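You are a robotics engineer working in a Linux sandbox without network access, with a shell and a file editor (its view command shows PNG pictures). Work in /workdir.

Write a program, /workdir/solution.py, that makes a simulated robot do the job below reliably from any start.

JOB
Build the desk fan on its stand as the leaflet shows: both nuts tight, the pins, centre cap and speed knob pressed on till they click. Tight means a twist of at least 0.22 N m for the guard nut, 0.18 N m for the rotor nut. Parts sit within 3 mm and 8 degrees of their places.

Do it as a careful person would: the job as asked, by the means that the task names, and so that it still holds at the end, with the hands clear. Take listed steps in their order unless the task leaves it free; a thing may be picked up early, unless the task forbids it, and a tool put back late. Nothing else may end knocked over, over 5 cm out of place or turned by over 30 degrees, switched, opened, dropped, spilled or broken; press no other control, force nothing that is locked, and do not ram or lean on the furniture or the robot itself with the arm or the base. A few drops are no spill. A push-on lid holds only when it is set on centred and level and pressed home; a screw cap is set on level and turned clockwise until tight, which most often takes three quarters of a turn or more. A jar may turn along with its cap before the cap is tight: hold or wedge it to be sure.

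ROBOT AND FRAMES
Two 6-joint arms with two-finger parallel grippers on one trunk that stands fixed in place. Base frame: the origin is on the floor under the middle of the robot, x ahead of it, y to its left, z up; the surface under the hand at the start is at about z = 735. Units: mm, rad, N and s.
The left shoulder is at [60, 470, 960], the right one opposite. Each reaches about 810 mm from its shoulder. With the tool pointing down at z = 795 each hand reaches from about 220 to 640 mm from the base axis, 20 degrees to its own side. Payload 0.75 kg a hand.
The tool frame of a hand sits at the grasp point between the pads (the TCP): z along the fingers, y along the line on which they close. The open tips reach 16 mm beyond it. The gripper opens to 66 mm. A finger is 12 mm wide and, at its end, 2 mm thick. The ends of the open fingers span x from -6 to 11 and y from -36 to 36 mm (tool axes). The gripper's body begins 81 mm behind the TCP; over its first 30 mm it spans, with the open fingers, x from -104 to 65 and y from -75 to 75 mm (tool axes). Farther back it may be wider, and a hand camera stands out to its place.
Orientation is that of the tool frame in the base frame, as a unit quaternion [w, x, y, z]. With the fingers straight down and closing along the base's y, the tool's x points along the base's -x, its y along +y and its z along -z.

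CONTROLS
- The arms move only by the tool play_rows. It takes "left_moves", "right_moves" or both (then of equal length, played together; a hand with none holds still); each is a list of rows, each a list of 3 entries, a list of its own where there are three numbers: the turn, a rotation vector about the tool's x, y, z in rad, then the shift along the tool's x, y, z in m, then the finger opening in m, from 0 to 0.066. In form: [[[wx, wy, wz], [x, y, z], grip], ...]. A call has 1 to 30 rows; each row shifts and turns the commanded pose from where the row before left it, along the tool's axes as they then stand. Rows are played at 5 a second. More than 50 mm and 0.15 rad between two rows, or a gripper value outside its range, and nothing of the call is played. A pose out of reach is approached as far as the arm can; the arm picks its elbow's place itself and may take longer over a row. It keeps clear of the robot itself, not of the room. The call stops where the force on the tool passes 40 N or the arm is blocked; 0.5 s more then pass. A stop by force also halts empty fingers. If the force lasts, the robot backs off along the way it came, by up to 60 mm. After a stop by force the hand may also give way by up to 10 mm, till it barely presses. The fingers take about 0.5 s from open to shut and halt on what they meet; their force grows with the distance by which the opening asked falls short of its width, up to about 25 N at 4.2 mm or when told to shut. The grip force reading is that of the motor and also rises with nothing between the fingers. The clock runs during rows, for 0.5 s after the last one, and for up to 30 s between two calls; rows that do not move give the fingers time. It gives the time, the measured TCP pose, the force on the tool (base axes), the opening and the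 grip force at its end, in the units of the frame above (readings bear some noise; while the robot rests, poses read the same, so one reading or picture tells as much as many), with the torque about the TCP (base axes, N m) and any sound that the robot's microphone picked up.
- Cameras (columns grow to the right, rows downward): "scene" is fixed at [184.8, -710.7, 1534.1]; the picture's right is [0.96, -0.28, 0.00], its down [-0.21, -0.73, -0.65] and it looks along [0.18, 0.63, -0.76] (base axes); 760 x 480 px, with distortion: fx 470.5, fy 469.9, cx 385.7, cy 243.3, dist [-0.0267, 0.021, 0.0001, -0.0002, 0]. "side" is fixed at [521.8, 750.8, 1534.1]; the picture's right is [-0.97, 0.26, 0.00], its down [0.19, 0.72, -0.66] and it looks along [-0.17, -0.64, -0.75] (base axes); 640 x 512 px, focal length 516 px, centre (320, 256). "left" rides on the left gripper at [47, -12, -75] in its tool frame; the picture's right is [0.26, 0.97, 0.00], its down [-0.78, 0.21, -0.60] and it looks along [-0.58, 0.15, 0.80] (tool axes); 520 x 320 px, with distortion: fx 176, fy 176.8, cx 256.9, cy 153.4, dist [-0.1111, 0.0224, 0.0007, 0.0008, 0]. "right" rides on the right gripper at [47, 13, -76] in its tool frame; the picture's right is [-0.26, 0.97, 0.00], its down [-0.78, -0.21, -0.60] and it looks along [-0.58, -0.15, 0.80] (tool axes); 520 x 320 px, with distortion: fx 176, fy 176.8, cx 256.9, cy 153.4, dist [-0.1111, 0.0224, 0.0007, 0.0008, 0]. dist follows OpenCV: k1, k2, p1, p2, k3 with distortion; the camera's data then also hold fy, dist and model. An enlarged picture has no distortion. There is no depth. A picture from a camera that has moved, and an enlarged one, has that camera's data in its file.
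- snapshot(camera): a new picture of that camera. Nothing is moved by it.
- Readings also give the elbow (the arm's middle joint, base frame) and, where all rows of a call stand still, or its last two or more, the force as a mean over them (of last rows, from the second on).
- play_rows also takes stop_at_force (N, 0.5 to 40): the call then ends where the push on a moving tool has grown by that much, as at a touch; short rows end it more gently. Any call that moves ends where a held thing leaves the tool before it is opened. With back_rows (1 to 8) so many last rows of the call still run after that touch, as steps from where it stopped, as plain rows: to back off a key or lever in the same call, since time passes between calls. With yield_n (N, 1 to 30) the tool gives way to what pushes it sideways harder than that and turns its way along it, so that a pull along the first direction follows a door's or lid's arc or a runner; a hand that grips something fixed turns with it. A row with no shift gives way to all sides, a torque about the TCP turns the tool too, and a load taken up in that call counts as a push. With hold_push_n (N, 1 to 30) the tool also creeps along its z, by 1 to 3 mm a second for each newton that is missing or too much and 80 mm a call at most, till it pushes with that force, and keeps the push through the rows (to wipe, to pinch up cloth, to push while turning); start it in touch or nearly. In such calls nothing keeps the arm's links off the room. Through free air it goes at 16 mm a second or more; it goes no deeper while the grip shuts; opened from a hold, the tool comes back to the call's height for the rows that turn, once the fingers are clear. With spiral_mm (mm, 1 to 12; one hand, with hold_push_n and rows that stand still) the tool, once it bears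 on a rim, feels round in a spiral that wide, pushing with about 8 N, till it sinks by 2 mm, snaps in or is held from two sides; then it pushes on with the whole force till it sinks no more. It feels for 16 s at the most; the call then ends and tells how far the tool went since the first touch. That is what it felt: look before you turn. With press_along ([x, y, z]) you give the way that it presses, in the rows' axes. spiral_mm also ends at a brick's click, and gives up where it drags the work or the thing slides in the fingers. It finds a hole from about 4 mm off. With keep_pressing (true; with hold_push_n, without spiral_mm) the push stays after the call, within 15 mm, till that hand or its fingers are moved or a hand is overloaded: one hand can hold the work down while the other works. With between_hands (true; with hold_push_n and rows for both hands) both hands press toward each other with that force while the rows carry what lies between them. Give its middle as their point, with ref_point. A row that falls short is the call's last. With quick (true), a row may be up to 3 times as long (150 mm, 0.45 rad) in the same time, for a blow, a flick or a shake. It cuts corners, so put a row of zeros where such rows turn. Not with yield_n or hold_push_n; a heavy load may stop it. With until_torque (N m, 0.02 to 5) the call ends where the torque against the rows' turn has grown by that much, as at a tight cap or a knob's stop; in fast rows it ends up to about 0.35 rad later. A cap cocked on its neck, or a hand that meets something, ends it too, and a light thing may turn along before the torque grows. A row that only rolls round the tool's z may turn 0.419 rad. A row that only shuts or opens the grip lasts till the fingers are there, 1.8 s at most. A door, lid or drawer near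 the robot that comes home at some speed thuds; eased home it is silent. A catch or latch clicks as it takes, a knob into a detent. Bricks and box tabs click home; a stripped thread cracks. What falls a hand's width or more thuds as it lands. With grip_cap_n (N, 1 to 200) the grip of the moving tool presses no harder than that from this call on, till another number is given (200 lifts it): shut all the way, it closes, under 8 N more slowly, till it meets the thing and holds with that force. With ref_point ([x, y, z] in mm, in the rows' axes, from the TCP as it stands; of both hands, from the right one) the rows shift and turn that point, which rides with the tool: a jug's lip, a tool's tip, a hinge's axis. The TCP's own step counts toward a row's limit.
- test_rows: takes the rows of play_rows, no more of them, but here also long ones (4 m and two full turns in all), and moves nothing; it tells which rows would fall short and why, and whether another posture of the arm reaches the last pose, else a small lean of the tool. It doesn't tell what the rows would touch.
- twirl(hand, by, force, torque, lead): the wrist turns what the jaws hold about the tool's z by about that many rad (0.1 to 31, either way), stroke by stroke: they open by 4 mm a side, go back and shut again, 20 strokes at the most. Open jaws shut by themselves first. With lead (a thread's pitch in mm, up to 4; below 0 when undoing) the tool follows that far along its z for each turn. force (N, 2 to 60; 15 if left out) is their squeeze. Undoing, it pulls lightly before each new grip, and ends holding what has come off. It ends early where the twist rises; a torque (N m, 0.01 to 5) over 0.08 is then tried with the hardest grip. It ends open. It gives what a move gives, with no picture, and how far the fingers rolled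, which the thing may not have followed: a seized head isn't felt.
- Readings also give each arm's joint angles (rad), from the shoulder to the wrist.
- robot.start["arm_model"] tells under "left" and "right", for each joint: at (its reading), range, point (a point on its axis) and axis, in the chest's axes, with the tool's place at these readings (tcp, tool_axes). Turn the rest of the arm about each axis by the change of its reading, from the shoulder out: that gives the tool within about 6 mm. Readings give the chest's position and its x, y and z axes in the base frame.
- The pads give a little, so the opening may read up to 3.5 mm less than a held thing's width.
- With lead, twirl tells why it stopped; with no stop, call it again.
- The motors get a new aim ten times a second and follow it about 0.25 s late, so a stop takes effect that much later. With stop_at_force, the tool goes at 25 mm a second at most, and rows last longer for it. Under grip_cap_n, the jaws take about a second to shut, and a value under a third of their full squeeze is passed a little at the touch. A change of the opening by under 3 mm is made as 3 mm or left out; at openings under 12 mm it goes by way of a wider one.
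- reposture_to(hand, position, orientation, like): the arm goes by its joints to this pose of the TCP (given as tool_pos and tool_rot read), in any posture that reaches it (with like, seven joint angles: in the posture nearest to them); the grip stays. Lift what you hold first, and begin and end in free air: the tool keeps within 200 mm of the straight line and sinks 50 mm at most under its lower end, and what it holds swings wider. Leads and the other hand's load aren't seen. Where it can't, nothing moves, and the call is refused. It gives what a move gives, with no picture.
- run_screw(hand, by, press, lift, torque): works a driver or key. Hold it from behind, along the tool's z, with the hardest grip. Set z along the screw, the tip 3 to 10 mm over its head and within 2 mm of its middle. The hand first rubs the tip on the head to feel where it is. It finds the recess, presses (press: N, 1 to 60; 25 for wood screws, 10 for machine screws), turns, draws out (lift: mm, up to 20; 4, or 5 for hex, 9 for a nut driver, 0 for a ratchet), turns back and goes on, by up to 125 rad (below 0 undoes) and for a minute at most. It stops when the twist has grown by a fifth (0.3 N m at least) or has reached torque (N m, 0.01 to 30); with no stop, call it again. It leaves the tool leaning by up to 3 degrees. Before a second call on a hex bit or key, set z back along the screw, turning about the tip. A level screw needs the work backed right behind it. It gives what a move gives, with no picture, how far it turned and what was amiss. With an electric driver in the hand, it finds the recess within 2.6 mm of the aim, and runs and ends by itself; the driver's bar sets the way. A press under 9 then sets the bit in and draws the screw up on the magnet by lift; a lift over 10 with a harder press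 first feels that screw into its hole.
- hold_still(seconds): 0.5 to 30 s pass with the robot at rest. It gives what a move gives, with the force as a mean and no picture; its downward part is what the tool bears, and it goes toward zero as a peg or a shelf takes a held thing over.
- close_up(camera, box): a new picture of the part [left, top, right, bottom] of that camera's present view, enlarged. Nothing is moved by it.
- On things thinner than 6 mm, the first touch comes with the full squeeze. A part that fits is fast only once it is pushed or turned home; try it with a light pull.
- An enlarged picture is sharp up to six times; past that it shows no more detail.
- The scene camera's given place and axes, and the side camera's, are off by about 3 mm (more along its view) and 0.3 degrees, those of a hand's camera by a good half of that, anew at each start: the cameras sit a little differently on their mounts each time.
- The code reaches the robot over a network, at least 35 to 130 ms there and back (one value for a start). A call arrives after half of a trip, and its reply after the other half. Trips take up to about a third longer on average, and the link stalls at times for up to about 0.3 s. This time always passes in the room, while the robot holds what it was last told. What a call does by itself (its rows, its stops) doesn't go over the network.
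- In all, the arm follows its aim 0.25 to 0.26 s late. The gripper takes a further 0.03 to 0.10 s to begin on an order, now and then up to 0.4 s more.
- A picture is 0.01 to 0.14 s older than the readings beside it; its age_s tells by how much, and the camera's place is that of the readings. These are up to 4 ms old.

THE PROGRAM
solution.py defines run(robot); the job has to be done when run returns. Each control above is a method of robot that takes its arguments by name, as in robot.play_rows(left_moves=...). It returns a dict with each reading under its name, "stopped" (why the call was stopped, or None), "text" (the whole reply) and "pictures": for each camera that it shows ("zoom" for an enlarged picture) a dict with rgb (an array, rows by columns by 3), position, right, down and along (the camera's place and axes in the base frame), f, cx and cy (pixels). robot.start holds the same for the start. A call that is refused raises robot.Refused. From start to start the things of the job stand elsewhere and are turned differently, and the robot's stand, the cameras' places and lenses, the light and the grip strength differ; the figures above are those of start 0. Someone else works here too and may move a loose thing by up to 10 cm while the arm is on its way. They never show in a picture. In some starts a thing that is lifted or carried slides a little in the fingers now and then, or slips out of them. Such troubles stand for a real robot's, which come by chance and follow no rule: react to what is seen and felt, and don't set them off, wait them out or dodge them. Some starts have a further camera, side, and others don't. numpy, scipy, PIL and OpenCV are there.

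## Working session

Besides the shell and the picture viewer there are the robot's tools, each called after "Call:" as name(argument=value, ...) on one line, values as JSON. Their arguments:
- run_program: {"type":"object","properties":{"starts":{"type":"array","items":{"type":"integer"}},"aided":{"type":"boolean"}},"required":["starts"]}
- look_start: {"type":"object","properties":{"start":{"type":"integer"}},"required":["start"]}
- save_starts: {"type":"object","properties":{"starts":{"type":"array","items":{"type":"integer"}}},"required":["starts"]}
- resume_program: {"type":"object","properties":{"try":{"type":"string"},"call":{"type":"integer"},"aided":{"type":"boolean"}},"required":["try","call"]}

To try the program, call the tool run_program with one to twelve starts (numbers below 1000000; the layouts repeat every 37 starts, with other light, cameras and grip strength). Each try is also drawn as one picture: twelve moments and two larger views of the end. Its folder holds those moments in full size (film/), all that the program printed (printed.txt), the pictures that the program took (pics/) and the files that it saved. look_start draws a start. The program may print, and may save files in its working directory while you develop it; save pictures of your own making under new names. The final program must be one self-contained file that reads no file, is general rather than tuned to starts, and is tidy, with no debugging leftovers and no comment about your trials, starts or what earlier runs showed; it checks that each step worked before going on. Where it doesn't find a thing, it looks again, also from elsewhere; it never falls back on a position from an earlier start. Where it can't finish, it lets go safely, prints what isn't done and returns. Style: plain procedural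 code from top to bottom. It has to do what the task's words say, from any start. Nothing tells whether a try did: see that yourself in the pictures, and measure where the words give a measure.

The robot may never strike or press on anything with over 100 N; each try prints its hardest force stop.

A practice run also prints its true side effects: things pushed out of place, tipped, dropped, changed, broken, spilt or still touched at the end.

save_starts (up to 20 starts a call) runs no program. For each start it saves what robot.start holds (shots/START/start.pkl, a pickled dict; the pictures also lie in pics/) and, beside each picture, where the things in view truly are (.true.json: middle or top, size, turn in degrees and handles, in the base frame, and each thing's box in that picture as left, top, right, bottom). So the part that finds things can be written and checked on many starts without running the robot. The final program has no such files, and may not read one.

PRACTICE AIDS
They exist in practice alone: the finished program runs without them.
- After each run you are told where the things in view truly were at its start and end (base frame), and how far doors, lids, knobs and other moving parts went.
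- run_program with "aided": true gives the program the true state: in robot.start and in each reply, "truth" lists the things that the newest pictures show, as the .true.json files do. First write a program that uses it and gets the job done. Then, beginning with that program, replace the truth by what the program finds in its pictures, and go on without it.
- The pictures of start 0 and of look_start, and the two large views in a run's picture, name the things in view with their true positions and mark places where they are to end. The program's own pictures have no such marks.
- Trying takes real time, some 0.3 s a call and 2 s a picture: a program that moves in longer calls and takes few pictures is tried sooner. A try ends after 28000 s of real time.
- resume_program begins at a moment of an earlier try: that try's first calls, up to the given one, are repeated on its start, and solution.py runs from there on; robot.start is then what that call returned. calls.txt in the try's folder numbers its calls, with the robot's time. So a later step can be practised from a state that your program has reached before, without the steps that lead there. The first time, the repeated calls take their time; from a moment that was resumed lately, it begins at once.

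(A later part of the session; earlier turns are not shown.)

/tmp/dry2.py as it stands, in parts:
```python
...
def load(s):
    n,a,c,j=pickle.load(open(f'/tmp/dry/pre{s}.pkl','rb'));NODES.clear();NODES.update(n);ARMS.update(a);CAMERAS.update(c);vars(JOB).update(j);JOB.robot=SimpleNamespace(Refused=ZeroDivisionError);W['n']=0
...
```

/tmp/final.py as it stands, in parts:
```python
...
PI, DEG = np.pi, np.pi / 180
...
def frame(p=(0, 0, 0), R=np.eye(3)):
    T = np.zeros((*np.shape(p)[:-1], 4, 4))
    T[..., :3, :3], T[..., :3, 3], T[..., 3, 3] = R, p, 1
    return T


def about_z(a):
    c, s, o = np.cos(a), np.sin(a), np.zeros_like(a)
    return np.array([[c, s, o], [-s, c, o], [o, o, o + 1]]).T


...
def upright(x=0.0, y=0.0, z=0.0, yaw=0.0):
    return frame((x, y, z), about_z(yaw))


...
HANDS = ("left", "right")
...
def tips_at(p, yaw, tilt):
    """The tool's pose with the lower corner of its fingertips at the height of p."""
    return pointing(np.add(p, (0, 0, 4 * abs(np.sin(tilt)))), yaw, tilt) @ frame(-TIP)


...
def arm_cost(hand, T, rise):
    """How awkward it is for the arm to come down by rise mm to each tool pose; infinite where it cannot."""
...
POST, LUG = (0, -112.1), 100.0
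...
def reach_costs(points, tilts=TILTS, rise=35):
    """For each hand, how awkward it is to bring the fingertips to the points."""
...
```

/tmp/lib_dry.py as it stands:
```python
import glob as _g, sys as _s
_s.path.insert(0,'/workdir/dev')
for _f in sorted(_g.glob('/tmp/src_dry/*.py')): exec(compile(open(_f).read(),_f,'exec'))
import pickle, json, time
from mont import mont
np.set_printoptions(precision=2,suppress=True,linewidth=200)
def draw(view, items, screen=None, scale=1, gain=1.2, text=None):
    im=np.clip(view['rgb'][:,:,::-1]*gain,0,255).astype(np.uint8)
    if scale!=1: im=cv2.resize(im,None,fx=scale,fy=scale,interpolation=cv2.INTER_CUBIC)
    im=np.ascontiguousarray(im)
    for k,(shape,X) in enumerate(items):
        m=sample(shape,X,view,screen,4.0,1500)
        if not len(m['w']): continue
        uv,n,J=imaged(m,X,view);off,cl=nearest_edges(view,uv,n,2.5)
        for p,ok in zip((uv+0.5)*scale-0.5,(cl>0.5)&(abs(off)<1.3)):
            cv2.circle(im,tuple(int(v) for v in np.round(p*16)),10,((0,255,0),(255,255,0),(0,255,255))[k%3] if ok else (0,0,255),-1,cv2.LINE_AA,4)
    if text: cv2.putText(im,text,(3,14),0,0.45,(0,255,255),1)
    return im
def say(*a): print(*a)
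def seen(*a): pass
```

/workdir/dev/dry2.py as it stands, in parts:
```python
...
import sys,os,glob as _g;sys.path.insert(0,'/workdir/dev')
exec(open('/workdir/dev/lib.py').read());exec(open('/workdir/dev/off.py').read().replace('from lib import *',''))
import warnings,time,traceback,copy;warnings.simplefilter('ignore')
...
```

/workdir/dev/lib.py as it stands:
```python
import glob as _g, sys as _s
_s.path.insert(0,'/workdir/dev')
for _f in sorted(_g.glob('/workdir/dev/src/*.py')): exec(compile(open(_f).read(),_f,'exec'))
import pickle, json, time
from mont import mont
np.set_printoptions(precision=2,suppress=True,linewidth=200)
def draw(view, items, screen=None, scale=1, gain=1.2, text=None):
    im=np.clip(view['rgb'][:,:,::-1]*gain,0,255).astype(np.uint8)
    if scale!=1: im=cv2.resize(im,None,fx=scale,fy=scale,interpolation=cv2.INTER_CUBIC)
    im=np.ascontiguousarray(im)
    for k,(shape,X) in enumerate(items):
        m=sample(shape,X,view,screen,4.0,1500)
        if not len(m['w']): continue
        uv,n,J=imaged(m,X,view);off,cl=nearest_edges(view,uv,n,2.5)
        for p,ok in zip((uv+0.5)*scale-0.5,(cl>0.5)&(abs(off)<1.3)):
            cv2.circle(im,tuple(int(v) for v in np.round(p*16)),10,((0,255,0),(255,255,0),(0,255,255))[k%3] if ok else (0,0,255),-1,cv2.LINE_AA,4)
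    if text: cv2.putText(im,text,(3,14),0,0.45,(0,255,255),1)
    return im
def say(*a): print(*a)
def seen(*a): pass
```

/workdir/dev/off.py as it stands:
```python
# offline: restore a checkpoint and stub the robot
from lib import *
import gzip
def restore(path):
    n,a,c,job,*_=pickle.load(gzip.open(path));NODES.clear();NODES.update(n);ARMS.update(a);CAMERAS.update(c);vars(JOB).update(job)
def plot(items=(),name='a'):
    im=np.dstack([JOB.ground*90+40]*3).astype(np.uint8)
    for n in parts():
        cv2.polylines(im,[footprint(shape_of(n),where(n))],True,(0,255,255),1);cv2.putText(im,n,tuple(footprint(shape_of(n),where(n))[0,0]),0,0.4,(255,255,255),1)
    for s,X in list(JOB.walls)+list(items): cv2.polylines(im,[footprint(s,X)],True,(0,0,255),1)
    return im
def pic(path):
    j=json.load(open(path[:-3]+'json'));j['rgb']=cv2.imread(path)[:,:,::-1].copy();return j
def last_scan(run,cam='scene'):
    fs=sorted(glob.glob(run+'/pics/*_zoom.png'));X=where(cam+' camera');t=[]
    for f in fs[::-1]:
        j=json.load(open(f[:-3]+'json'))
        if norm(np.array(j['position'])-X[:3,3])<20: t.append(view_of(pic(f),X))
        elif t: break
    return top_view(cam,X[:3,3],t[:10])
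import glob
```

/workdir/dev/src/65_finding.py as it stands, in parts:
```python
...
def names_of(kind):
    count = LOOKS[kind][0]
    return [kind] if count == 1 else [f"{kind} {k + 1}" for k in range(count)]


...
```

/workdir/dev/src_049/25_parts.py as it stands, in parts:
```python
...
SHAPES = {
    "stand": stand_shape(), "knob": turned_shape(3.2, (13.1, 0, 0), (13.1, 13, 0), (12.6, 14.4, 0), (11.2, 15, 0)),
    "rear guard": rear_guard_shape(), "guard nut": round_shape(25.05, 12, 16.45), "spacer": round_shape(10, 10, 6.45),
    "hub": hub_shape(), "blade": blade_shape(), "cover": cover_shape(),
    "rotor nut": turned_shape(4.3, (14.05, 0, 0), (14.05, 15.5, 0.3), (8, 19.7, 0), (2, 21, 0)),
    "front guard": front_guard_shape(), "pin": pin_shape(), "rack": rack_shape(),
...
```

```bash
cd /workdir; export OMP_NUM_THREADS=1; cat dev/src/60_planning.py; cat > /tmp/t2.py <<'E'
import pickle,gzip,glob
r=[]
for f in sorted(glob.glob('/workdir/runs/04*/ck_survey.pkl.gz')+glob.glob('/workdir/runs/03*/ck_survey.pkl.gz')):
    try:
        n,a,c,job,*_=pickle.load(gzip.open(f))
        s=int(f.split('start')[1].split('/')[0])
        r.append((s%37,job['edge'],int(n['stand']['pose'][0,3]) if 'pose' in n['stand'] else 0,s))
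    except Exception as e: print(f,e)
import collections
d=collections.defaultdict(list)
for a,b,c,s in r: d[a].append((s,int(b)))
for k in sorted(d): print(k,sorted(set(d[k])))
E
python /tmp/t2.py
```

```text
# ---------------------------------------------------------------- planning grips and ways

# kind: the width between the fingers, the height of the fingertips on the part, and the gap at each open finger
GRIPS = {"stand": (32, 101, 8), "knob": (26, 6, 7), "rear guard": (4, 34, 8), "guard nut": (50, 7.5, 7),
         "spacer": (20, 4, 7), "hub": (52, 8, 7), "blade": (11, 18, 6), "cover": (52, 7, 7),
         "rotor nut": (28, 7.5, 7), "front guard": (44, 53, 8), "pin": (13, 4.2, 6), "cap": (38, 3.5, 7)}
TILTS = (0, 15, 28, 38, 47)
# on a lying pin: the fingers' turn from square across it, their roll about it, their place along it, and the width
LYING_GRIPS = ((0, 0, 7, 13), (0, -11, 7, 13), (0, 11, 7, 13), (90, 0, -1, 25), (-22, 0, 6, 16), (22, 0, 6, 16),
               (-70, 0, -1, 25), (70, 0, -1, 25))
LYING_TILTS = (-36, -28, -18, -9, 0, 9, 18, 28, 36, 45)
RELAY = 1.5  # what it costs to put a part down on its way and take it anew


def tips_at(p, yaw, tilt):
    """The tool's pose with the lower corner of its fingertips at the height of p."""
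    return pointing(np.add(p, (0, 0, 4 * abs(np.sin(tilt)))), yaw, tilt) @ frame(-TIP)


def platform():
    shape = new_shape()
    add_block(shape, rectangle(-100, 182, -600, 600, SHOULDER["left"][2] - 228), (0, 0, 100))
    return shape


def robot_body(hand):
    """The robot's platform, the arm's own foot, and the place where the other arm is parked."""
    shape, (x, y, z) = platform(), SHOULDER[hand]
    add_disc(shape, z - 128, z - 50, 110, x=x, y=y)
    add_disc(shape, z - 50, z + 50, 62, x=x, y=y)
    add_block(shape, rectangle(-50, 150, -y * 0.25, -y, JOB.table + 240), (0, 0, 330))
    return shape


def hand_balls(opening):
    """Balls (place and radius) that fill the hand, and points along the edges of the fingers' backs."""
    balls = [(x, side * (opening / 2 + y), z, r) for side in (-1, 1)
             for z, x0, x1, y, r in ((15, 0, 7.5, 1, 1), (9, -1.5, 8, 2.3, 2), (1, -3, 8.5, 4.3, 3),
                                     (-9, -5, 9, 6.8, 4.7), (-22, -7, 10, 10, 7), (-42, -17, 16, 14, 10),
                                     (-65, -17, 16, 14, 10))
             for x in (x0, (x0 + x1) / 2, x1)]
    for corners in (finger_corners(opening, side) for side in (-1, 1)):
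        balls += [(*point, 0) for k in (1, 3) for point in np.linspace(corners[k], corners[k + 4], 10)[2:]]
    balls += [(x, y, -97, 17) for x in (-16, 16) for y in (-60, -30, 0, 30, 60)]
    balls += [(50, y, -84, 16) for y in (-12, 12)] + [(x, y, -103, 22) for x in (-84, -50) for y in (-8, 8)]
    balls += [(-88, 0, -135, 28), (-45, 0, -135, 28), (0, 0, -135, 42), (0, 0, -185, 38)]
    return np.array(balls, float)


def distances(shape, points):
    """How far each point lies from the shape's solids."""
    t, out = shape["tubes"], np.full(len(points), 1e3)
    if len(t):
        axis, length = unit(t[:, 3:6] - t[:, :3]), norm(t[:, 3:6] - t[:, :3], axis=1)
        along = points @ axis.T - (t[:, :3] * axis).sum(1)
        square = (points ** 2).sum(1)[:, None] - 2 * points @ t[:, :3].T + (t[:, :3] ** 2).sum(1) - along ** 2
        radius = np.sqrt(np.maximum(square, 0))
        across = np.maximum(radius - t[:, 6:8].max(1), np.where(t[:, 8] > 0, t[:, 8] - radius, -1e3))
        beyond = np.maximum(-along, along - length)
        outside = np.hypot(np.maximum(across, 0), np.maximum(beyond, 0))
        out = (outside + np.minimum(np.maximum(across, beyond), 0)).min(1)
    for planes in shape["blocks"]:
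        out = np.minimum(out, (points @ planes[:, :3].T - planes[:, 3]).max(1))
    return out


def standing(*left_out):
    """The pairs of shape and pose of all things in the room."""
    return [(shape_of(name), where(name)) for name in parts() if name not in left_out] + JOB.walls


def when_pressing(things):
    """The aim of a hand that presses lies well below the hand, and it too has to keep clear of the platform."""
    return things + [(platform(), upright(z=30))]


def obstacles(hand, things):
    """What the hand must keep clear of: each thing's shape, the inverse of its pose, and its size."""
    return [(shape, inv(X), norm(shape["edges"][:, :3], axis=1).max())
            for shape, X in things + [(robot_body(hand), np.eye(4))]]


def room_around(balls, things, enough=30.0):
    """Each ball's distance to the nearest thing, as far as it is less than enough."""
    room = np.full(len(balls), enough)
    for shape, back, size in things:
        points = apply(back, balls[:, :3])
        near = norm(points, axis=1) < size + balls[:, 3] + enough
        if near.any():
            room[near] = np.minimum(room[near], distances(shape, points[near]) - balls[near, 3])
    return room


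def forearm_balls(hand, q):
    _, points, _ = linkage(hand, q)
    return np.c_[np.linspace(points[3], points[2], 6), np.full(6, 40.0)]


def arm_cost(hand, T, rise):
    """How awkward it is for the arm to come down by rise mm to each tool pose; infinite where it cannot."""
    low, high = joints_to(hand, T), joints_to(hand, raised(T, rise))
    elbow = np.minimum(low[..., 2], high[..., 2])
    roll = np.maximum(abs(low), abs(high))[..., [3, 5]].max(-1)
    cost = (12 * np.maximum(0.95 - elbow, 0) ** 2 + 4 * np.maximum(0.6 - low[..., 4], 0)
            + 20 * np.maximum(low[..., 1] - 1.1, 0) + 8 * np.maximum(roll - 2.5, 0)
            + 0.1 * abs(low[..., 5]) + 2 * np.arccos(np.clip(-T[..., 2, 2], -1, 1)) ** 2)
    return np.where(np.isnan(cost), np.inf, cost)


def crowding(hand, T, opening, things, rise):
    """How tight it is for the hand to come down by rise mm to T with its fingers so far open."""
    balls = hand_balls(opening)
    wanted = np.clip(2 + 0.12 * (15 - balls[:, 2]), 2, 14)
    balls[:, :3] = apply(T, balls[:, :3])
    swept = [balls + (0, 0, z, 0) for z in np.linspace(0, rise, 4)]
    room = room_around(np.concatenate(swept + [forearm_balls(hand, joints_to(hand, T))]), things)
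    beside = room[:4 * len(balls)].reshape(4, -1).min(0)
    beside = np.minimum(beside, balls[:, 2] - balls[:, 3] - JOB.table + 2 * (balls[:, 3] < 2.5))
    share = np.r_[beside / wanted, room[4 * len(balls):] / 15]
    least = np.r_[np.where(wanted < 7, 0.2, 0.5), np.full(6, 0.5)]
    return np.inf if (share < least).any() else 3 * max(1.6 - share.min(), 0) ** 2


def grips_on(kind, X):
    """The tool poses, in the part's frame, that hold it as it stands or lies at X, and the widths that they meet."""
    width, height, _ = GRIPS[kind]
    tilts, turns = np.array(TILTS) * DEG, np.arange(24) * PI / 12
    if has_fallen(kind, X):  # square across it
        x, y, z = apply(X, (0, 0, height))
        grips = [inv(X) @ tips_at((x, y, max(z - 4, JOB.table + 3)), turn, tilt) for turn in turns for tilt in tilts]
        grips = [(G, width) for G in grips if abs(G[2, 1]) < 0.3 and (kind in ROUND or abs(G[0, 1]) > 0.85)]
    elif lean_of(X) > 45 * DEG:
        heading, grips = np.arctan2(-X[1, 2], -X[0, 2]), []
        for (turn, roll, along, width), flip, tilt in itertools.product(LYING_GRIPS, (0, PI), LYING_TILTS):
            T = tips_at((*apply(X, (0, 0, along))[:2], JOB.table + 3), heading + turn * DEG + flip, tilt * DEG)
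            grips.append((upright(yaw=roll * DEG) @ inv(X) @ T, width))
    elif kind == "blade":
        grips = [(tips_at((0, 0, height), k * PI / 2, tilt), (width, 6.4)[k % 2]) for k in range(4) for tilt in tilts]
    elif kind == "rear guard":
        grips = [(upright(yaw=turn) @ tips_at((89, 0, height), side * PI / 2, tilt), width)
                 for turn in turns[np.isin(np.arange(24) % 6, (0, 1, 5))] for side in (-1, 1) for tilt in tilts]
    else:
        centred = frame((2.5 * (kind in TIGHT), 0, 0))  # a nut's axis has to be that of the wrist
        grips = [(tips_at((0, 0, height), turn, tilt) @ centred, width) for turn in turns for tilt in tilts]
    return np.array([T for T, _ in grips]), np.array([w for _, w in grips], float)


def is_leaning(grips):
    """Whether the hand leans from the part's axis by more than a few degrees."""
    return grips[..., 2, 2] > -np.cos(5 * DEG)


def holding_costs(poses, grips, openings, things, rise, head_start=0.0, span=np.inf):
    """The cost of each hand, pose of the part and grip. Only those are worked out that, with their head start,
    come within span of the best; the others count as infinite."""
    tools, known, things = poses[:, None] @ grips, {}, [obstacles(hand, things) for hand in HANDS]
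    cost = np.array([arm_cost(hand, tools, rise) for hand in HANDS])
    for hand, T in JOB.tried:
        cost[HANDS.index(hand)] += 1.5 * (norm((tools - T)[..., :3, :] * [300, 300, 300, 1], axis=(-2, -1)) < 90)
    total, best, out = cost + head_start, np.inf, np.full(cost.shape, np.inf)
    for h, p, g in zip(*np.unravel_index(np.argsort(total, None), total.shape)):
        if total[h, p, g] >= best + span:
            break
        key = (h, openings[g], *np.round(tools[p, g, :3].ravel(), 1))
        if key not in known:
            known[key] = crowding(HANDS[h], tools[p, g], openings[g], things[h], rise)
        out[h, p, g] = cost[h, p, g] + known[key]
        best = min(best, total[h, p, g] + known[key])
    return out


def taking_costs(name, things):
    """The grips on the part, their widths, the openings for them, and the cost of each hand and grip."""
    kind, X = NODES[name]["kind"], where(name)
    grips, widths = grips_on(kind, X)
    openings = np.minimum(widths + 2 * GRIPS[kind][2], 66)
    return grips, widths, openings, holding_costs(X[None], grips, openings, things + [(shape_of(name), X)], 35)


def easiest_grip(name, onward):
    """The best way to take the part; onward gives what else each hand and grip will cost."""
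    grips, widths, openings, taking = taking_costs(name, standing(name))
    cost = taking + onward(grips)
    if cost.min() == np.inf:
        raise Trouble(f"no way to take hold of the {name}")
    h, _, g = np.unravel_index(cost.argmin(), cost.shape)
    return {"hand": HANDS[h], "grip": grips[g], "width": widths[g], "opening": openings[g]}


def easiest_approach(name, X, point, opening):
    """The hand, and its pose in the frame X on the part, with which this point of the tool is best brought there."""
    poses = np.array([pointing((0, 0, 0), turn * PI / 12, tilt * DEG) @ frame(np.negative(point))
                      for turn in range(24) for tilt in TILTS])
    cost = holding_costs(X[None], poses, np.full(len(poses), opening), when_pressing(standing(name)), 20)
    cost += np.array([[[0.7 * is_parked(hand)]] for hand in HANDS])
    if cost.min() == np.inf:
        raise Trouble(f"no way to get at the {name}")
    h, _, g = np.unravel_index(cost.argmin(), cost.shape)
    say("PLAN approach", HANDS[h], "cost %.2f" % cost.min(), np.arccos(-poses[g][2, 2]) / DEG)  # dev
    return HANDS[h], poses[g]


def footprint(shape, X):
    """The outline of a thing on the table's map."""
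    return cv2.convexHull(np.int32(apply(X, shape["edges"][:, :3])[:, 1::-1] - CORNER[::-1]))


def free_spots(name, X):
    """Poses in which the part could rest on the table the way it does at X, and what each adds to the cost."""
    free = JOB.ground.copy()
    for shape, Y in standing(name) + JOB.planned:
        cv2.fillConvexPoly(free, footprint(shape, Y), 0)
    (v, u), radius = cv2.minEnclosingCircle(footprint(shape_of(name), X))
    middle = np.r_[CORNER + (u, v), 0]
    room = cv2.distanceTransform(free, cv2.DIST_L2, 3)[::25, ::25] - radius
    places, room = np.c_[GRID[::25, ::25][room > 14], np.zeros((room > 14).sum())], room[room > 14]
    turns = np.array([upright(yaw=k * PI / 6) @ moved(X, -middle) for k in range(12)])
    detour = 0.001 * norm((places - where(name)[:3, 3])[:, :2], axis=1) + 0.02 * np.maximum(40 - room, 0)
    return (frame(places)[:, None] @ turns).reshape(-1, 4, 4), np.repeat(detour, len(turns))


def plan(name, goals, rise, straight=False, aside=False, relay=RELAY):
    """The easiest way to take the part to one of the goals, or to a spot on the table if it is easier to go on
    from there (with aside, in any case). With straight, a grip along its axis is wanted at the goal."""
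    others = standing(name)
    grips, widths, openings, taking = taking_costs(name, others)
    askew = np.arcsin(np.minimum(abs(grips[:, 2, 1]), 1))
    taking += askew + 5 * np.sin(2 * askew)
    unfit = np.where(askew > 0.1, np.inf, 2 * RELAY * (straight & is_leaning(grips)))
    putting = holding_costs(goals, grips, widths + 8, [] if aside else when_pressing(others), rise, unfit, 6) + unfit

    def best_of(total, poses, final):
        h, p, g = np.unravel_index(total.argmin(), total.shape)
        return {"cost": total.min(), "hand": HANDS[h], "grip": grips[g], "width": widths[g], "opening": openings[g],
                "goal": poses[p], "index": p, "final": final}

    best, onward = best_of(taking + putting + (np.inf if aside else 0), goals, True), putting.min(1, keepdims=True)
    if best["cost"] <= taking.min() + onward.min() + relay:
        return best
    spots, detour = free_spots(name, NODES[name]["rest"])
    reach = np.array([arm_cost(hand, spots[:, None] @ grips, 35) for hand in HANDS])
    for onward in (onward, onward.min(2, keepdims=True), onward.min(0, keepdims=True)):  # or any grip, or either hand
        least = (taking + reach).min((0, 2)) + (reach + onward).min((0, 2)) + detour + relay
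        for k in np.argsort(least)[:400]:
            if least[k] + 0.3 >= best["cost"]:
                break
            spot = spots[k:k + 1]
            second = (holding_costs(spot, grips, openings, others + JOB.planned, 35, onward, 0) + onward).min()
            first = holding_costs(spot, grips, openings, others, 35, taking + second, 0) + taking
            best = min(best, best_of(first + second + detour[k] + relay, spot, False), key=lambda way: way["cost"])
        if best["cost"] < np.inf:
            break
    return best


def held_by(hand):
    return next((name for name in parts() if NODES[name]["parent"] == hand), None)


def way_is_clear(hand, path, opening, things, margin):
    balls, load = hand_balls(opening), held_by(hand)
    if load:
        points = apply(NODES[load]["pose"], skin_of(shape_of(load)))
        balls = np.r_[balls, np.c_[points, np.zeros(len(points))]]
    for a, b in zip(path, path[1:]):
        swept = []
        for q in np.linspace(a, b, 2 + int(norm(b - a) / 0.04)):
            swept += [np.c_[apply(true_tool(hand, q), balls[:, :3]), balls[:, 3]], forearm_balls(hand, q)]
        swept = np.concatenate(swept)
        if min(room_around(swept, things).min(), (swept[:, 2] - swept[:, 3]).min() - JOB.table) < margin:
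            return False
    return True


def skin_of(shape):
    """Some points spread over the shape."""
    edges = shape["edges"]
    total = np.cumsum(norm(edges[:, :3] - edges[:, 3:6], axis=1) + 1e-6)
    marks = np.linspace(0, total[-1], 120, endpoint=False)
    index = np.searchsorted(total, marks)
    share = ((total[index] - marks) / np.diff(total, prepend=0)[index])[:, None]
    return edges[index, :3] * share + edges[index, 3:6] * (1 - share)


def column(hand, T, rise):
    """Joint readings from T up by rise. Where the arm gets too short, the tool leans toward it or the column ends."""
    path, toward = [], unit(np.cross((0, 0, 1), SHOULDER[hand] - T[:3, 3]))
    for z in np.linspace(0, rise, 1 + int(np.ceil(rise / 25))):
        leaning = [nudged(T, np.r_[0, 0, z, lean * DEG * toward]) for lean in range(1 + int(z / 4))]
        q = joints_to(hand, np.array(leaning), 0.06 * (z < 30))
        if not np.isnan(q).all():
            path.append(q[np.nanargmax(np.minimum(q[:, 2], 0.65))])
        elif path:
            break
    return path


def travel(hand, T, opening=None):
    """Goes up, across and down to T, as low as is clear."""
    start, things = where(hand), obstacles(hand, standing(held_by(hand)))
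    widest = max(ARMS[hand]["opening"], opening or 0)
    path_through(hand, [T])
    if norm(gap(start, T) * [1, 1, 0, 60, 60, 60]) < 14:
        return slide_to(hand, T, 12, opening, rest=1)
    home = joints_to(hand, pointing((350, 290 * SIDE[hand], JOB.table + 330), -0.55 * SIDE[hand], 20 * DEG))
    for margin, via in itertools.product((14, 5), ([], [home])):
        for level in np.arange(min(start[2, 3], T[2, 3]), JOB.table + 380, 20):
            rising = [ARMS[hand]["q"]] + column(hand, start, max(level - start[2, 3], 0))[1:]
            sinking = column(hand, T, max(level - T[2, 3], 0))[::-1]
            if way_is_clear(hand, rising[-1:] + via + sinking[:1], widest, things, margin):
                return follow(hand, rising[1:] + via + sinking, opening, rest=1)
    raise Trouble(f"no clear way for the {hand} arm")


def swung(hand, radius, heading):
    """A tool pose high over the table, so far from the shoulder and turned so far outward."""
    shoulder = upright(*SHOULDER[hand][:2], JOB.table, heading * SIDE[hand])
    return shoulder @ pointing((radius, 0, 260))


def parking(hand):
    """The arm is folded over the robot's own stand, or turned outward if it hides less of the table from there."""
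    poses, eye = [swung(hand, 230, heading) for heading in (-PI / 2, PI / 4)], CAMERAS["scene"]["pose"][:3, 3]
    table = np.mgrid[230:620:30, -450:451:30, JOB.table:JOB.table + 1].reshape(3, -1).T
    inward, outward = (hidden(arm_shape(hand, joints_for(hand, T)), table, eye).mean() for T in poses)
    return poses[int(inward > outward + 0.1)]


def is_parked(hand):
    return norm(gap(where(hand), parking(hand))[:3]) < 40


def park(hand):
    if not is_parked(hand):
        travel(hand, parking(hand))


def other_hand(hand):
    return HANDS[1 - HANDS.index(hand)]


0 [(0, 197), (74, 196)]
1 [(1, 252), (186, 247)]
2 [(2, 340), (2, 341), (187, 344)]
3 [(3, 243), (3, 245), (77, 242), (151, 244)]
4 [(4, 245), (78, 245), (115, 250), (189, 244)]
5 [(5, 249), (79, 249), (116, 246)]
6 [(6, 247), (80, 247), (117, 246), (154, 244)]
7 [(7, 246), (44, 244), (192, 249)]
8 [(8, 295), (8, 296)]
9 [(9, 294), (46, 293), (194, 298)]
10 [(10, 247), (10, 248), (47, 248), (195, 249)]
11 [(11, 199)]
12 [(12, 205), (12, 206), (49, 200), (86, 201)]
13 [(13, 245), (13, 246), (198, 246)]
14 [(14, 196), (51, 196), (51, 197), (199, 205)]
15 [(15, 293), (200, 294)]
16 [(16, 195), (201, 193)]
17 [(17, 218), (54, 197), (91, 213), (165, 200), (202, 198)]
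18 [(18, 253), (203, 249)]
19 [(19, 245), (19, 246), (93, 249)]
```

```bash
cd /workdir; export OMP_NUM_THREADS=1; cat > /tmp/t1.py <<'E'
exec(open('/workdir/dev/lib.py').read());exec(open('/workdir/dev/off.py').read().replace('from lib import *',''))
restore('runs/049_start187/ck_survey.pkl.gz')
def terms(sites):
    def at(x, y, z): return (sites @ (x, y, z, 1))[:, :3]
    placing = {"knob": reach_costs(at(*POST, 25), (0, 15)) + 0.1 * np.maximum(280 - at(*POST, 0)[:, 0], 0)}
    for k, (pin, blade) in enumerate(zip(names_of("pin"), names_of("blade"))):
        lug = np.array([sites @ upright(yaw=(k + 0.5) * PI / 2) @ tips_at((LUG, 0, 150), turn, -45 * DEG) for turn in (-0.3, 0, 0.3)])
        slot = np.array([sites @ upright(yaw=k * PI / 2) @ tips_at((17, 0, 143), 0, tilt * DEG) for tilt in (-15, -28)])
        placing[pin] = np.array([arm_cost(hand, lug, 45).min(0) for hand in HANDS])
        placing[blade] = np.minimum([arm_cost(hand, slot, 45).min(0) for hand in HANDS], reach_costs(at(*about_z(k * PI / 2) @ (17, 0, 143)), (0,), 45))
    placing['shaft']=1.5 * reach_costs(at(0, 0, 130), rise=80)
    placing['screw']=reach_costs(at(0, 0, 102), (0,), 110) + reach_costs(at(0, 0, 158), (0,), 50)
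    return {k:v.min(0) for k,v in placing.items()}
for x in range(380,520,10):
    y,yaw=np.mgrid[-280:281:10,0:2*PI-0.01:PI/36].reshape(2,-1)
    sites=frame(np.c_[0*y+x,y,0*y+735],about_z(yaw))
    t=terms(sites);tot=sum(t.values());k=np.argmin(tot)
    ninf=sum(np.isinf(v) for v in t.values());k=k if np.isfinite(tot[k]) else np.argmin(ninf)
    print(x,np.isfinite(tot).sum(),y[k],round(yaw[k]/DEG),'%.1f'%tot[k],{n:round(float(v[k]),1) for n,v in t.items()})
print(SHAPES["stand"]["edges"][:20, :3])
E
python /tmp/t1.py; cat dev/src/25_parts.py
```

```text
380 1060 -280.0 120 5.3 {'knob': 0.0, 'pin 1': 1.3, 'blade 1': 0.0, 'pin 2': 1.3, 'blade 2': 0.0, 'pin 3': 1.3, 'blade 3': 0.0, 'pin 4': 1.3, 'blade 4': 0.0, 'shaft': 0.0, 'screw': 0.0}
390 824 130.0 345 5.4 {'knob': 0.0, 'pin 1': 1.4, 'blade 1': 0.0, 'pin 2': 1.3, 'blade 2': 0.0, 'pin 3': 1.3, 'blade 3': 0.0, 'pin 4': 1.4, 'blade 4': 0.0, 'shaft': 0.0, 'screw': 0.0}
400 598 130.0 345 5.6 {'knob': 0.0, 'pin 1': 1.5, 'blade 1': 0.0, 'pin 2': 1.3, 'blade 2': 0.0, 'pin 3': 1.3, 'blade 3': 0.0, 'pin 4': 1.4, 'blade 4': 0.0, 'shaft': 0.0, 'screw': 0.0}
410 390 90.0 350 6.2 {'knob': 0.0, 'pin 1': 1.6, 'blade 1': 0.0, 'pin 2': 1.7, 'blade 2': 0.0, 'pin 3': 1.3, 'blade 3': 0.0, 'pin 4': 1.5, 'blade 4': 0.0, 'shaft': 0.0, 'screw': 0.0}
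420 226 90.0 350 7.0 {'knob': 0.0, 'pin 1': 2.2, 'blade 1': 0.0, 'pin 2': 1.6, 'blade 2': 0.0, 'pin 3': 1.3, 'blade 3': 0.0, 'pin 4': 1.8, 'blade 4': 0.0, 'shaft': 0.0, 'screw': 0.0}
430 88 100.0 170 8.9 {'knob': 0.0, 'pin 1': 1.3, 'blade 1': 0.0, 'pin 2': 3.2, 'blade 2': 0.0, 'pin 3': 2.7, 'blade 3': 0.0, 'pin 4': 1.5, 'blade 4': 0.0, 'shaft': 0.0, 'screw': 0.0}
440 20 -90.0 10 13.4 {'knob': 0.0, 'pin 1': 4.2, 'blade 1': 0.2, 'pin 2': 1.4, 'blade 2': 0.1, 'pin 3': 1.9, 'blade 3': 0.0, 'pin 4': 5.4, 'blade 4': 0.0, 'shaft': 0.1, 'screw': 0.1}
450 0 -280.0 0 inf {'knob': 0.0, 'pin 1': inf, 'blade 1': 0.0, 'pin 2': 1.3, 'blade 2': 0.0, 'pin 3': 1.3, 'blade 3': 0.0, 'pin 4': 1.3, 'blade 4': 0.0, 'shaft': 0.0, 'screw': 0.0}
460 0 -280.0 0 inf {'knob': 0.0, 'pin 1': inf, 'blade 1': 0.0, 'pin 2': 1.3, 'blade 2': 0.0, 'pin 3': 1.3, 'blade 3': 0.0, 'pin 4': 1.3, 'blade 4': 0.0, 'shaft': 0.0, 'screw': 0.0}
470 0 -280.0 0 inf {'knob': 0.0, 'pin 1': inf, 'blade 1': 0.0, 'pin 2': 1.3, 'blade 2': 0.0, 'pin 3': 1.3, 'blade 3': 0.0, 'pin 4': 1.3, 'blade 4': 0.0, 'shaft': 0.0, 'screw': 0.0}
480 0 -280.0 0 inf {'knob': 0.0, 'pin 1': inf, 'blade 1': 0.0, 'pin 2': 1.3, 'blade 2': 0.0, 'pin 3': 1.3, 'blade 3': 0.0, 'pin 4': 1.5, 'blade 4': 0.0, 'shaft': 0.0, 'screw': 0.0}
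490 0 -280.0 0 inf {'knob': 0.0, 'pin 1': inf, 'blade 1': 0.0, 'pin 2': 1.3, 'blade 2': 0.0, 'pin 3': 1.3, 'blade 3': 0.0, 'pin 4': 1.9, 'blade 4': 0.0, 'shaft': 0.0, 'screw': 0.0}
500 0 -280.0 0 inf {'knob': 0.0, 'pin 1': inf, 'blade 1': 0.0, 'pin 2': 1.3, 'blade 2': 0.0, 'pin 3': 1.3, 'blade 3': 0.0, 'pin 4': 2.9, 'blade 4': 0.0, 'shaft': 0.0, 'screw': 0.0}
510 0 -280.0 0 inf {'knob': 0.0, 'pin 1': inf, 'blade 1': 0.0, 'pin 2': 1.3, 'blade 2': 0.0, 'pin 3': 1.3, 'blade 3': 0.0, 'pin 4': 6.4, 'blade 4': 0.0, 'shaft': 0.0, 'screw': 0.0}
[[  67.7    30.6     0.  ]
 [  65.1    43.65    0.  ]
 [  57.71   54.71    0.  ]
 [  46.65   62.1     0.  ]
 [  33.6    64.7     0.  ]
 [ -33.6    64.7     0.  ]
 [ -46.65   62.1     0.  ]
 [ -57.71   54.71    0.  ]
 [ -65.1    43.65    0.  ]
 [ -67.7    30.6     0.  ]
 [ -67.7  -100.6     0.  ]
 [ -65.1  -113.65    0.  ]
 [ -57.71 -124.71    0.  ]
 [ -46.65 -132.1     0.  ]
 [ -33.6  -134.7     0.  ]
 [  33.6  -134.7     0.  ]
 [  46.65 -132.1     0.  ]
 [  57.71 -124.71    0.  ]
 [  65.1  -113.65    0.  ]
 [  67.7  -100.6     0.  ]]
# ---------------------------------------------------------------- the parts (mm; z is the fan's axis, 0 at the foot)

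def stand_shape():
    stand, vent, post = new_shape(), new_shape(), new_shape()
    arc = circle(34.1, 0, 16)
    corners = ((33.6, 30.6), (-33.6, 30.6), (-33.6, -100.6), (33.6, -100.6))
    foot = np.array([arc[(4 * k + i) % 16] + (x, y, 0) for k, (x, y) in enumerate(corners) for i in range(5)])
    add_block(stand, foot, (0, 0, 17.2), (0.5, 0, 1))
    add_disc(stand, 60, 93.7, 37.85, rims=(0, 1))
    add_block(stand, rectangle(-17.7, 17.7, -17.7, 17.7, 94.4), (0, 0, 3.3), (2, 2, 2))
    add_disc(stand, 97.7, 109.5, 16, rims=(0, 1), weight=2)
    add_disc(stand, 109.5, 118.7, 5.95, rims=(0, 0), weight=2)
    add_block(stand, rectangle(-4.2, 4.2, -4.2, 4.2, 118.7), (0, 0, 17.7), (1, 2, 1))
    add_disc(stand, 136.4, 166, 3.95, rims=(0, 0), weight=2)
    add_loop(stand, circle(3, 167, 24), 2)
    add_disc(stand, 19.2, 28.2, 2.95, y=-112.1, weight=3)
    add_loop(vent, rectangle(-1.55, 1.55, 71.5, 84.5, 38.2)[:, [2, 0, 1]])
    add_block(post, rectangle(40.7, 50.8, -13, 13, 19.2), (0, 0, 49.6), (0, 0.4, 0.4))
    add_loop(post, circle(9.3, 51.6, 24)[:, [2, 0, 1]] + (0, 0, 54.5))
    return joined((stand, np.eye(4)), (repeated(vent, 18, 10 * DEG), np.eye(4)), (repeated(post, 2), np.eye(4)))


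def guard_shape(centre, wire, lug_foot, lug_top):
    """The centre piece with 24 wires, each bent once, and four lugs."""
    spoke, lug = new_shape(), new_shape()
    for a, b in zip(wire, wire[1:]):
        add_tube(spoke, (a[0], 0, a[1]), (b[0], 0, b[1]), 1.06, weight=0.3)
    add_block(lug, rectangle(91, 109.55, -8.1, 8.1, lug_foot), (0, 0, lug_top - lug_foot - 1), (0, 0, 0))
    foot, top = (rectangle(91, 109.55, -8.1, 8.1, z) for z in (lug_foot, lug_top))
    add_edges(lug, np.r_[foot[:3], top[:3], foot[1:3]], np.r_[foot[1:], top[1:], top[1:3]], 3)
    for half, z in ((3.8, lug_top), (2.82, lug_top - 1)):
        add_loop(lug, rectangle(100 - half, 100 + half, -half, half, z), 2)
    return joined((centre, np.eye(4)), (repeated(spoke, 24, 7.5 * DEG), np.eye(4)),
                  (repeated(lug, 4, PI / 4), np.eye(4)))


def rear_guard_shape():
    shape = new_shape()
    add_disc(shape, 30.5, 44.5, 91.05, 86.9)
    add_tube(shape, (0, 0, 0), (0, 0, 3.5), 36.05, bore=23)
    add_loop(shape, circle(36.05, 3.5))
    add_loop(shape, rectangle(-18.5, 18.5, -18.5, 18.5, 3.5), 3)
    return guard_shape(shape, ((36, 2.55), (77.8, 9.55), (88.4, 30.5)), 36.5, 44.5)


def front_guard_shape():
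    shape = new_shape()
    add_disc(shape, 5, 17, 91.05, 86.9)
    add_disc(shape, 0.2, 5, 86, 83.4, rims=(0.5, 0), weight=0.5)
    add_loop(shape, circle(83.4, 5, 96), 0.5)
    add_disc(shape, 44.7, 60.5, 21.9, rims=(0.5, 1), weight=2)
    add_disc(shape, 60.5, 66.7, 4.85, weight=2)
    return guard_shape(shape, ((21.9, 47.9), (75.6, 38.2), (88.4, 17)), 5, 11)


def round_shape(r, height, bore=0.0, shoulder=1.0):
    shape = new_shape()
    add_disc(shape, 0, height, r, bore, rims=(1, shoulder))
    return shape


def turned_shape(hole, *profile):
    """A convex body of revolution with a hole in its foot, from rings (radius, height, weight). A ring of weight 0
    shows only in the outline."""
    shape = new_shape()
    add_loop(shape, circle(hole, 0, 24), 3)
    shape["body"] = np.concatenate([circle(r, z) for r, z, _ in profile])
    for r, z, weight in profile:
        add_loop(shape, circle(r, z), weight)
    for (r0, z0, _), (r1, z1, _) in zip(profile, profile[1:]):
        add_tube(shape, (0, 0, z0), (0, 0, z1), r0, r1, weight=0)
    return shape


def cover_shape():
    shape = round_shape(26.05, 15)
    add_loop(shape, circle(4.4, 15, 24), 2)
    return shape


def hub_shape():
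    shape, slot = round_shape(26.05, 18, shoulder=0), new_shape()
    add_loop(shape, rectangle(-4.35, 4.35, -4.35, 4.35, 18), 2)
    half = np.array([[13.5, 6, 18], [20.5, 6, 18], [20.5, 2.4, 18], [25.95, 2.4, 18], [25.95, 2.4, 3.9]])
    line = np.r_[half[::-1] * (1, -1, 1), half]
    add_loop(slot, line, 1.5)
    rim = circle(26.05, 18, 68)[1:17]
    add_edges(slot, rim[:-1], rim[1:], 1.5)
    return joined((shape, np.eye(4)), (repeated(slot, 4), np.eye(4)))


def blade_shape():
    """The root stands at the origin and the paddle points along x."""
    shape, paddle = new_shape(), new_shape()
    add_block(shape, rectangle(-3.2, 3.2, -5.55, 5.55, 0), (0, 0, 25.9), (2, 2, 2))
    add_block(shape, rectangle(3.2, 27.7, -1.77, 1.77, 0), (0, 0, 12.8), (0.5, 0.5, 1))
    outline = [(19.1, -17.5), (20.9, -19.9), (43.6, -27.4), (50.8, -25.8), (56.5, -19.7), (60.9, -12.4), (59.6, 6.8),
               (57.2, 11.9), (52.1, 15.5), (39.1, 17.4), (20.5, 7.3), (19.1, 5.2)]
    add_block(paddle, np.c_[outline, np.full(12, -0.56)], (0, 0, 1.12), (1, 0, 1))
    return joined((shape, np.eye(4)), (paddle, frame((0, 0, 11.1), rot((21.4 * DEG, 0, 0)))))


def pin_shape():
    """The origin is under the head and the shank points down."""
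    shape = round_shape(6.45, 11.6)
    add_disc(shape, -11, 0, 2.15, rims=(0, 0))
    add_tube(shape, (0, 0, -13.5), (0, 0, -11), 0.95, 2.15)
    add_loop(shape, circle(0.95, -13.5, 12))
    return shape


def rack_shape():
    shape = new_shape()
    add_block(shape, rectangle(-68, 68, -17.9, 17.9, 0), (0, 0, 18.5), (1e-3, 0, 0.5))
    shape["body"] = shape["edges"][:, :3]
    for x in (-51, -17, 17, 51):
        add_loop(shape, circle(2.8, 18.5, 16, x), 3)
    return shape


SHAPES = {
    "stand": stand_shape(), "knob": turned_shape(3.2, (13.1, 0, 0), (13.1, 13, 0), (12.6, 14.4, 0), (11.2, 15, 0)),
    "rear guard": rear_guard_shape(), "guard nut": round_shape(25.05, 12, 16.45), "spacer": round_shape(10, 10, 6.45),
    "hub": hub_shape(), "blade": blade_shape(), "cover": cover_shape(),
    "rotor nut": turned_shape(4.3, (14.05, 0, 0), (14.05, 15.5, 0.3), (8, 19.7, 0), (2, 21, 0)),
    "front guard": front_guard_shape(), "pin": pin_shape(), "rack": rack_shape(),
    "cap": turned_shape(5.1, (19, 0, 0), (19, 7.5, 0), (17.5, 10.3, 0.5))}
ROUND = ("knob", "guard nut", "spacer", "cover", "rotor nut", "pin", "cap")
CLICKING = ("knob", "pin", "cap")
# kind: the other ways in which it may rest after a fall, each as the direction in it that then points up
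FALLEN = {"knob": ((1, 0, 0), (0, 0, -1)), "spacer": ((1, 0, 0),), "rotor nut": ((1, 0, 0), (0, 0, -1)),
          "pin": ((0, 0, -1),),
          "blade": ((-0.11, -0.69, 0.71), (0.25, -0.97, 0), (0.48, 0.88, 0), (0.25, 0.92, -0.29), (-0.26, 0.34, -0.91))}
TIGHT = {"guard nut": 0.22, "rotor nut": 0.18}  # N m
```

```bash
cd /workdir; grep -h "SLID" runs/04[579]*/log.txt | cut -c1-120; grep -h "SITE" runs/0[34]*_start2/log.txt; cat dev/dry2.py; grep -n "JOB.edge" dev/src/*.py
```

```text
 152.3 c132 SLID [-0.01 -8.2  -0.05  0.    0.    0.05]
 194.7 c154 SLID [ 3.75 -2.5  -0.01  0.    0.    0.05]
 221.9 c184 SLID [-0.55 -6.1  -0.07  0.    0.   -0.06]
 130.6 c131 SLID [ 4.23 -5.89 -0.01 -0.    0.   -0.02]
 166.9 c141 SLID [-2.34  1.19 -0.06  0.    0.   -0.06]
 139.2 c130 SLID [-1.64 -5.17 -0.01 -0.    0.   -0.2 ]
 198.6 c160 SLID [ 2.61 -4.23 -0.02 -0.    0.    0.  ]
 180.2 c149 SLID [-3.5   1.01 -0.02 -0.    0.    0.26]
 211.1 c167 SLID [ 1.29  5.09 -0.   -0.    0.    0.04]
 110.0 c94 SLID [-3.5   5.63 -0.1  -0.    0.    0.01]
 150.9 c127 SLID [ 3.24 -3.7  -0.05 -0.    0.    0.08]
 191.2 c145 SLID [-2.43  6.75 -0.03 -0.    0.    0.13]
 216.6 c159 SLID [-1.45  6.68 -0.04  0.    0.    0.04]
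 125.8 c123 SLID [ 1.66 -0.79 -0.02 -0.    0.   -0.01]
 184.5 c150 SLID [-1.01 -6.6  -0.01  0.   -0.    0.05]
 157.6 c131 SLID [-6.38 -8.38 -0.02 -0.    0.    0.02]
 185.3 c143 SLID [ 3.22 -6.01 -0.04 -0.    0.    0.08]
 177.4 c153 SLID [ 1.28 -2.96  0.   -0.    0.   -0.  ]
 163.0 c126 SLID [ 0.8   7.37 -0.01  0.    0.   -0.06]
 254.9 c189 SLID [-3.83  4.85 -0.01  0.   -0.    0.13]
 281.8 c202 SLID [ 0.82  5.56 -0.    0.    0.    0.04]
 145.3 c116 SLID [-10.26  -5.17  -0.09   0.     0.     0.02]
 154.4 c134 SLID [-9.15 -9.38 -0.02 -0.    0.    0.07]
 183.4 c150 SLID [ 0.7   2.14 -0.   -0.    0.    0.05]
 126.1 c110 SLID [ 1.64 -6.7  -0.05 -0.    0.    0.02]
 139.0 c130 SLID [-11.38   9.65  -0.13  -0.     0.    -0.02]
 167.6 c147 SLID [-1.36 -1.92 -0.09 -0.    0.   -0.03]
 173.8 c155 SLID [ 1.65 -3.52 -0.04  0.    0.   -0.09]
 158.0 c136 SLID [ 0.46 -4.15 -0.01  0.   -0.    0.07]
 187.7 c152 SLID [ 3.   -4.98 -0.02 -0.    0.   -0.21]
 214.5 c165 SLID [ 3.61 -3.08 -0.01 -0.    0.    0.  ]
 194.4 c150 SLID [-1.96  4.79 -0.   -0.    0.    0.09]
 133.4 c115 SLID [-2.97  7.27 -0.01 -0.    0.    0.08]
 132.3 c116 SLID [ 2.71  0.49 -0.03  0.    0.    0.1 ]
 139.4 c115 SLID [ 1.54  5.05 -0.   -0.    0.   -0.03]
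 208.5 c194 SLID [-1.75  4.95  0.   -0.   -0.    0.01]
 165.1 c142 SLID [ 2.58 -0.75 -0.03  0.    0.    0.07]
 185.3 c141 SLID [ 0.94 -2.35 -0.01  0.    0.    0.06]
 181.4 c153 SLID [ 1.76 -0.14 -0.06 -0.    0.    0.06]
  40.2 c66 SITE [657.13  94.48] -88 -> [436. 140.] 165 cost [36.08   inf 36.08] [3.38]
  60.2 c104 SITE [657.05  94.4 ] -88 -> [436. 140.] 165 cost [36.06   inf 36.06] [3.38]
# kinematic dry run on synthetic layouts: python dry2.py "range(0,40)"
import sys,os,glob as _g;sys.path.insert(0,'/workdir/dev')
exec(open('/workdir/dev/lib.py').read());exec(open('/workdir/dev/off.py').read().replace('from lib import *',''))
import warnings,time,traceback,copy;warnings.simplefilter('ignore')
LOG=[];W={}
def say(*a): LOG.append(' '.join(str(x) for x in a))
def checkpoint(*a): pass
def state(*a): pass
def rel(*a): return ''
def lead(hand,path,opening=None,rest=0):
    a=ARMS[hand];a['q']=path[-1];a['aim']=path[-1];a['opening']=a['opening'] if opening is None else opening
    if opening: a['width']=opening
    return {'stopped':None,'text':''}
follow=lead
def bear(*a,**k): pass
def set_fingers(hand,opening,wait=2,**o): ARMS[hand]['opening']=opening;ARMS[hand]['width']=opening or W['w']-1;return {'stopped':None}
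_grasp=grasp
def grasp(name,way): W['w']=way['width'];W['n']+=1;_grasp(name,way)
def look(*a,**k): return {'match':1}
def look_at_fan(*a,**k): pass
def take_stock(): pass
def loosen(*a): pass
def pin_down(*a): pass
def enter(hand,name,seat,gate): line_up(hand,name,seat,gate);push_to(hand,tool_for(name,seat,max(gate-5.5,seat[2,3]-2)),2)
def press(hand,point,forces,sink,over=None):
    if forces[-1]>20: JOB.clicks+=1
def feel_round(hand): pass
def check_seat(*a): pass
def screw_on(name):
    hand=hold_on_thread(name);T=where(hand);push_to(hand,raised(T,SEATS[name]-height_of(name)));release(hand,name)
def release(hand,name):
    kind=NODES[name]['kind'];base=FITS[kind][0];X=fan_for(kind)@nearest_seat(name)
    let_go(hand,name,base);NODES[name]['pose']=inv(where(base))@X
def put_down(hand,name,X):
    travel(hand, raised(X @ inv(NODES[name]["pose"]), 18));slide_to(hand,X @ inv(NODES[name]["pose"]));let_go(hand,name,None);NODES[name]['pose']=X;rest_on_table(name)
def layouts():
    if os.path.exists('/tmp/layouts.pkl'): return pickle.load(open('/tmp/layouts.pkl','rb'))
    out={}
    for d in sorted(_g.glob('/workdir/runs/03[13]_start*')+_g.glob('/workdir/runs/04[35]_start*')):
        s=int(d.split('start')[1]);p=d+'/ck_survey.pkl.gz'
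        if os.path.exists(p) and s!=44:
            restore(p);y0=CORNER[1]+np.argmax(JOB.ground.mean(0)>0.15)
            if len(parts())==19: out[s]=(p,np.array([JOB.edge,y0,0]),{n:where(n) for n in parts()})
    pickle.dump(out,open('/tmp/layouts.pkl','wb'));return out
L=layouts()
def prepare(seed):
    rng=np.random.default_rng(seed);keys=list(L);s=keys[seed%len(keys)];p,ref,P=L[s]
    restore(p);JOB.robot=SimpleNamespace(Refused=ZeroDivisionError);JOB.tried=[];JOB.cov*=1e-6;JOB.clicks=0;JOB.planned=[]
    if seed<len(keys): return s
    for _ in range(50):
        free=JOB.ground.copy();cv2.fillConvexPoly(free,footprint(SHAPES['rack'],P['rack']),0);ok=True
        for n in ['stand','rear guard','front guard']+[n for n in STEPS if n not in('stand','rear guard','front guard')]:
            for _ in range(300):
                _,r2,P2=L[keys[rng.integers(len(keys))]];X=moved(P2[n],ref-r2+np.r_[rng.normal(0,18,2),0])
                X=nudged(X,np.r_[0,0,0,0,0,rng.normal(0,0.25) if n=='stand' else rng.uniform(0,7)])
                m=np.zeros_like(free);fp=footprint(shape_of(n),X);cv2.fillConvexPoly(m,fp,1);cv2.polylines(m,[fp],True,1,12)
                reach=min(norm((X[:3,3]-SHOULDER[h])[:2]) for h in HANDS)
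                if m.any() and not (m&(1-free)).any() and X[0,3]<690 and reach<(690 if n=='stand' else 650): break
            else: ok=False;break
            free&=1-m;NODES[n]['pose']=NODES[n]['rest']=X
        if ok: return s
    raise RuntimeError('no layout')
def load(s):
    n,a,c,j=pickle.load(open(f'/tmp/dry/pre{s}.pkl','rb'));NODES.clear();NODES.update(n);ARMS.update(a);CAMERAS.update(c);vars(JOB).update(j);JOB.robot=SimpleNamespace(Refused=ZeroDivisionError);W['n']=0
def dry(seed):
    os.makedirs('/tmp/dry',exist_ok=True)
    s=prepare(seed);LOG.clear();W['n']=0;t=time.process_time();res='ok';first=plot();troubles=[]
    for name in STEPS:
        say('=====',name);JOB.clicks=0
        pickle.dump((NODES,ARMS,{k:dict(v,rgb=None) for k,v in CAMERAS.items()},{k:v for k,v in vars(JOB).items() if k!='robot'}),open(f'/tmp/dry/pre{seed}.pkl','wb'))
        n0=len(LOG)
        try: attempt(carry_out,name)
        except Trouble as e: res='FAIL %s: %s'%(name,e);break
        troubles+=[name+': '+l[8:70] for l in LOG[n0:] if l.startswith('TROUBLE')]
    site=[l for l in LOG if l.startswith('SITE')][0]
    hard=[' '.join(l.split()[1:3])[:8].replace(' l','').replace(' r','')+'='+l.split('cost ')[1].split()[0][:3] for l in LOG if l.startswith('PLAN') and 'False' not in l and float(l.split('cost ')[1].split()[0])>5]
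    print(seed,'s%d e%d'%(s,JOB.edge),site.split('->')[1].split('cost')[0],'aside',sum(l.startswith('ASIDE') for l in LOG),'grips',W['n'],'%.0fs'%(time.process_time()-t),res,hard,troubles,flush=True)
    open(f'/tmp/dry/{seed}.txt','w').write('\n'.join(LOG))
    cv2.imwrite(f'/tmp/dry/{seed}.png',np.vstack([first[:600],plot(JOB.planned)[:600]])[:,100:1250])
if __name__=='__main__':
    for s in eval(sys.argv[1]):
        try: dry(s)
        except Exception: print(s,traceback.format_exc()[-600:],flush=True)
dev/src/57_survey.py:37:        JOB.edge = CORNER[0] + np.argmax(bare.mean(1) > 0.4 * bare.mean(1).max())
dev/src/57_survey.py:138:    seeds = seeds[(distances(joined(*taken), seeds) > 4) & (seeds[:, 0] > JOB.edge - 25)]
dev/src/65_finding.py:110:    free, first = np.uint8(view["wood"]), JOB.edge - CORNER[0]
dev/src/65_finding.py:127:        JOB.walls.append((wall, upright(JOB.edge + 300 + foot[k:k + 2].min(), CORNER[1] + 20 * k, JOB.table)))
dev/src/75_site.py:93:    x, y, yaw = np.mgrid[JOB.edge + 55:600:20, -280:281:20, 0:2 * PI - 0.01:PI / 12].reshape(3, -1)
```

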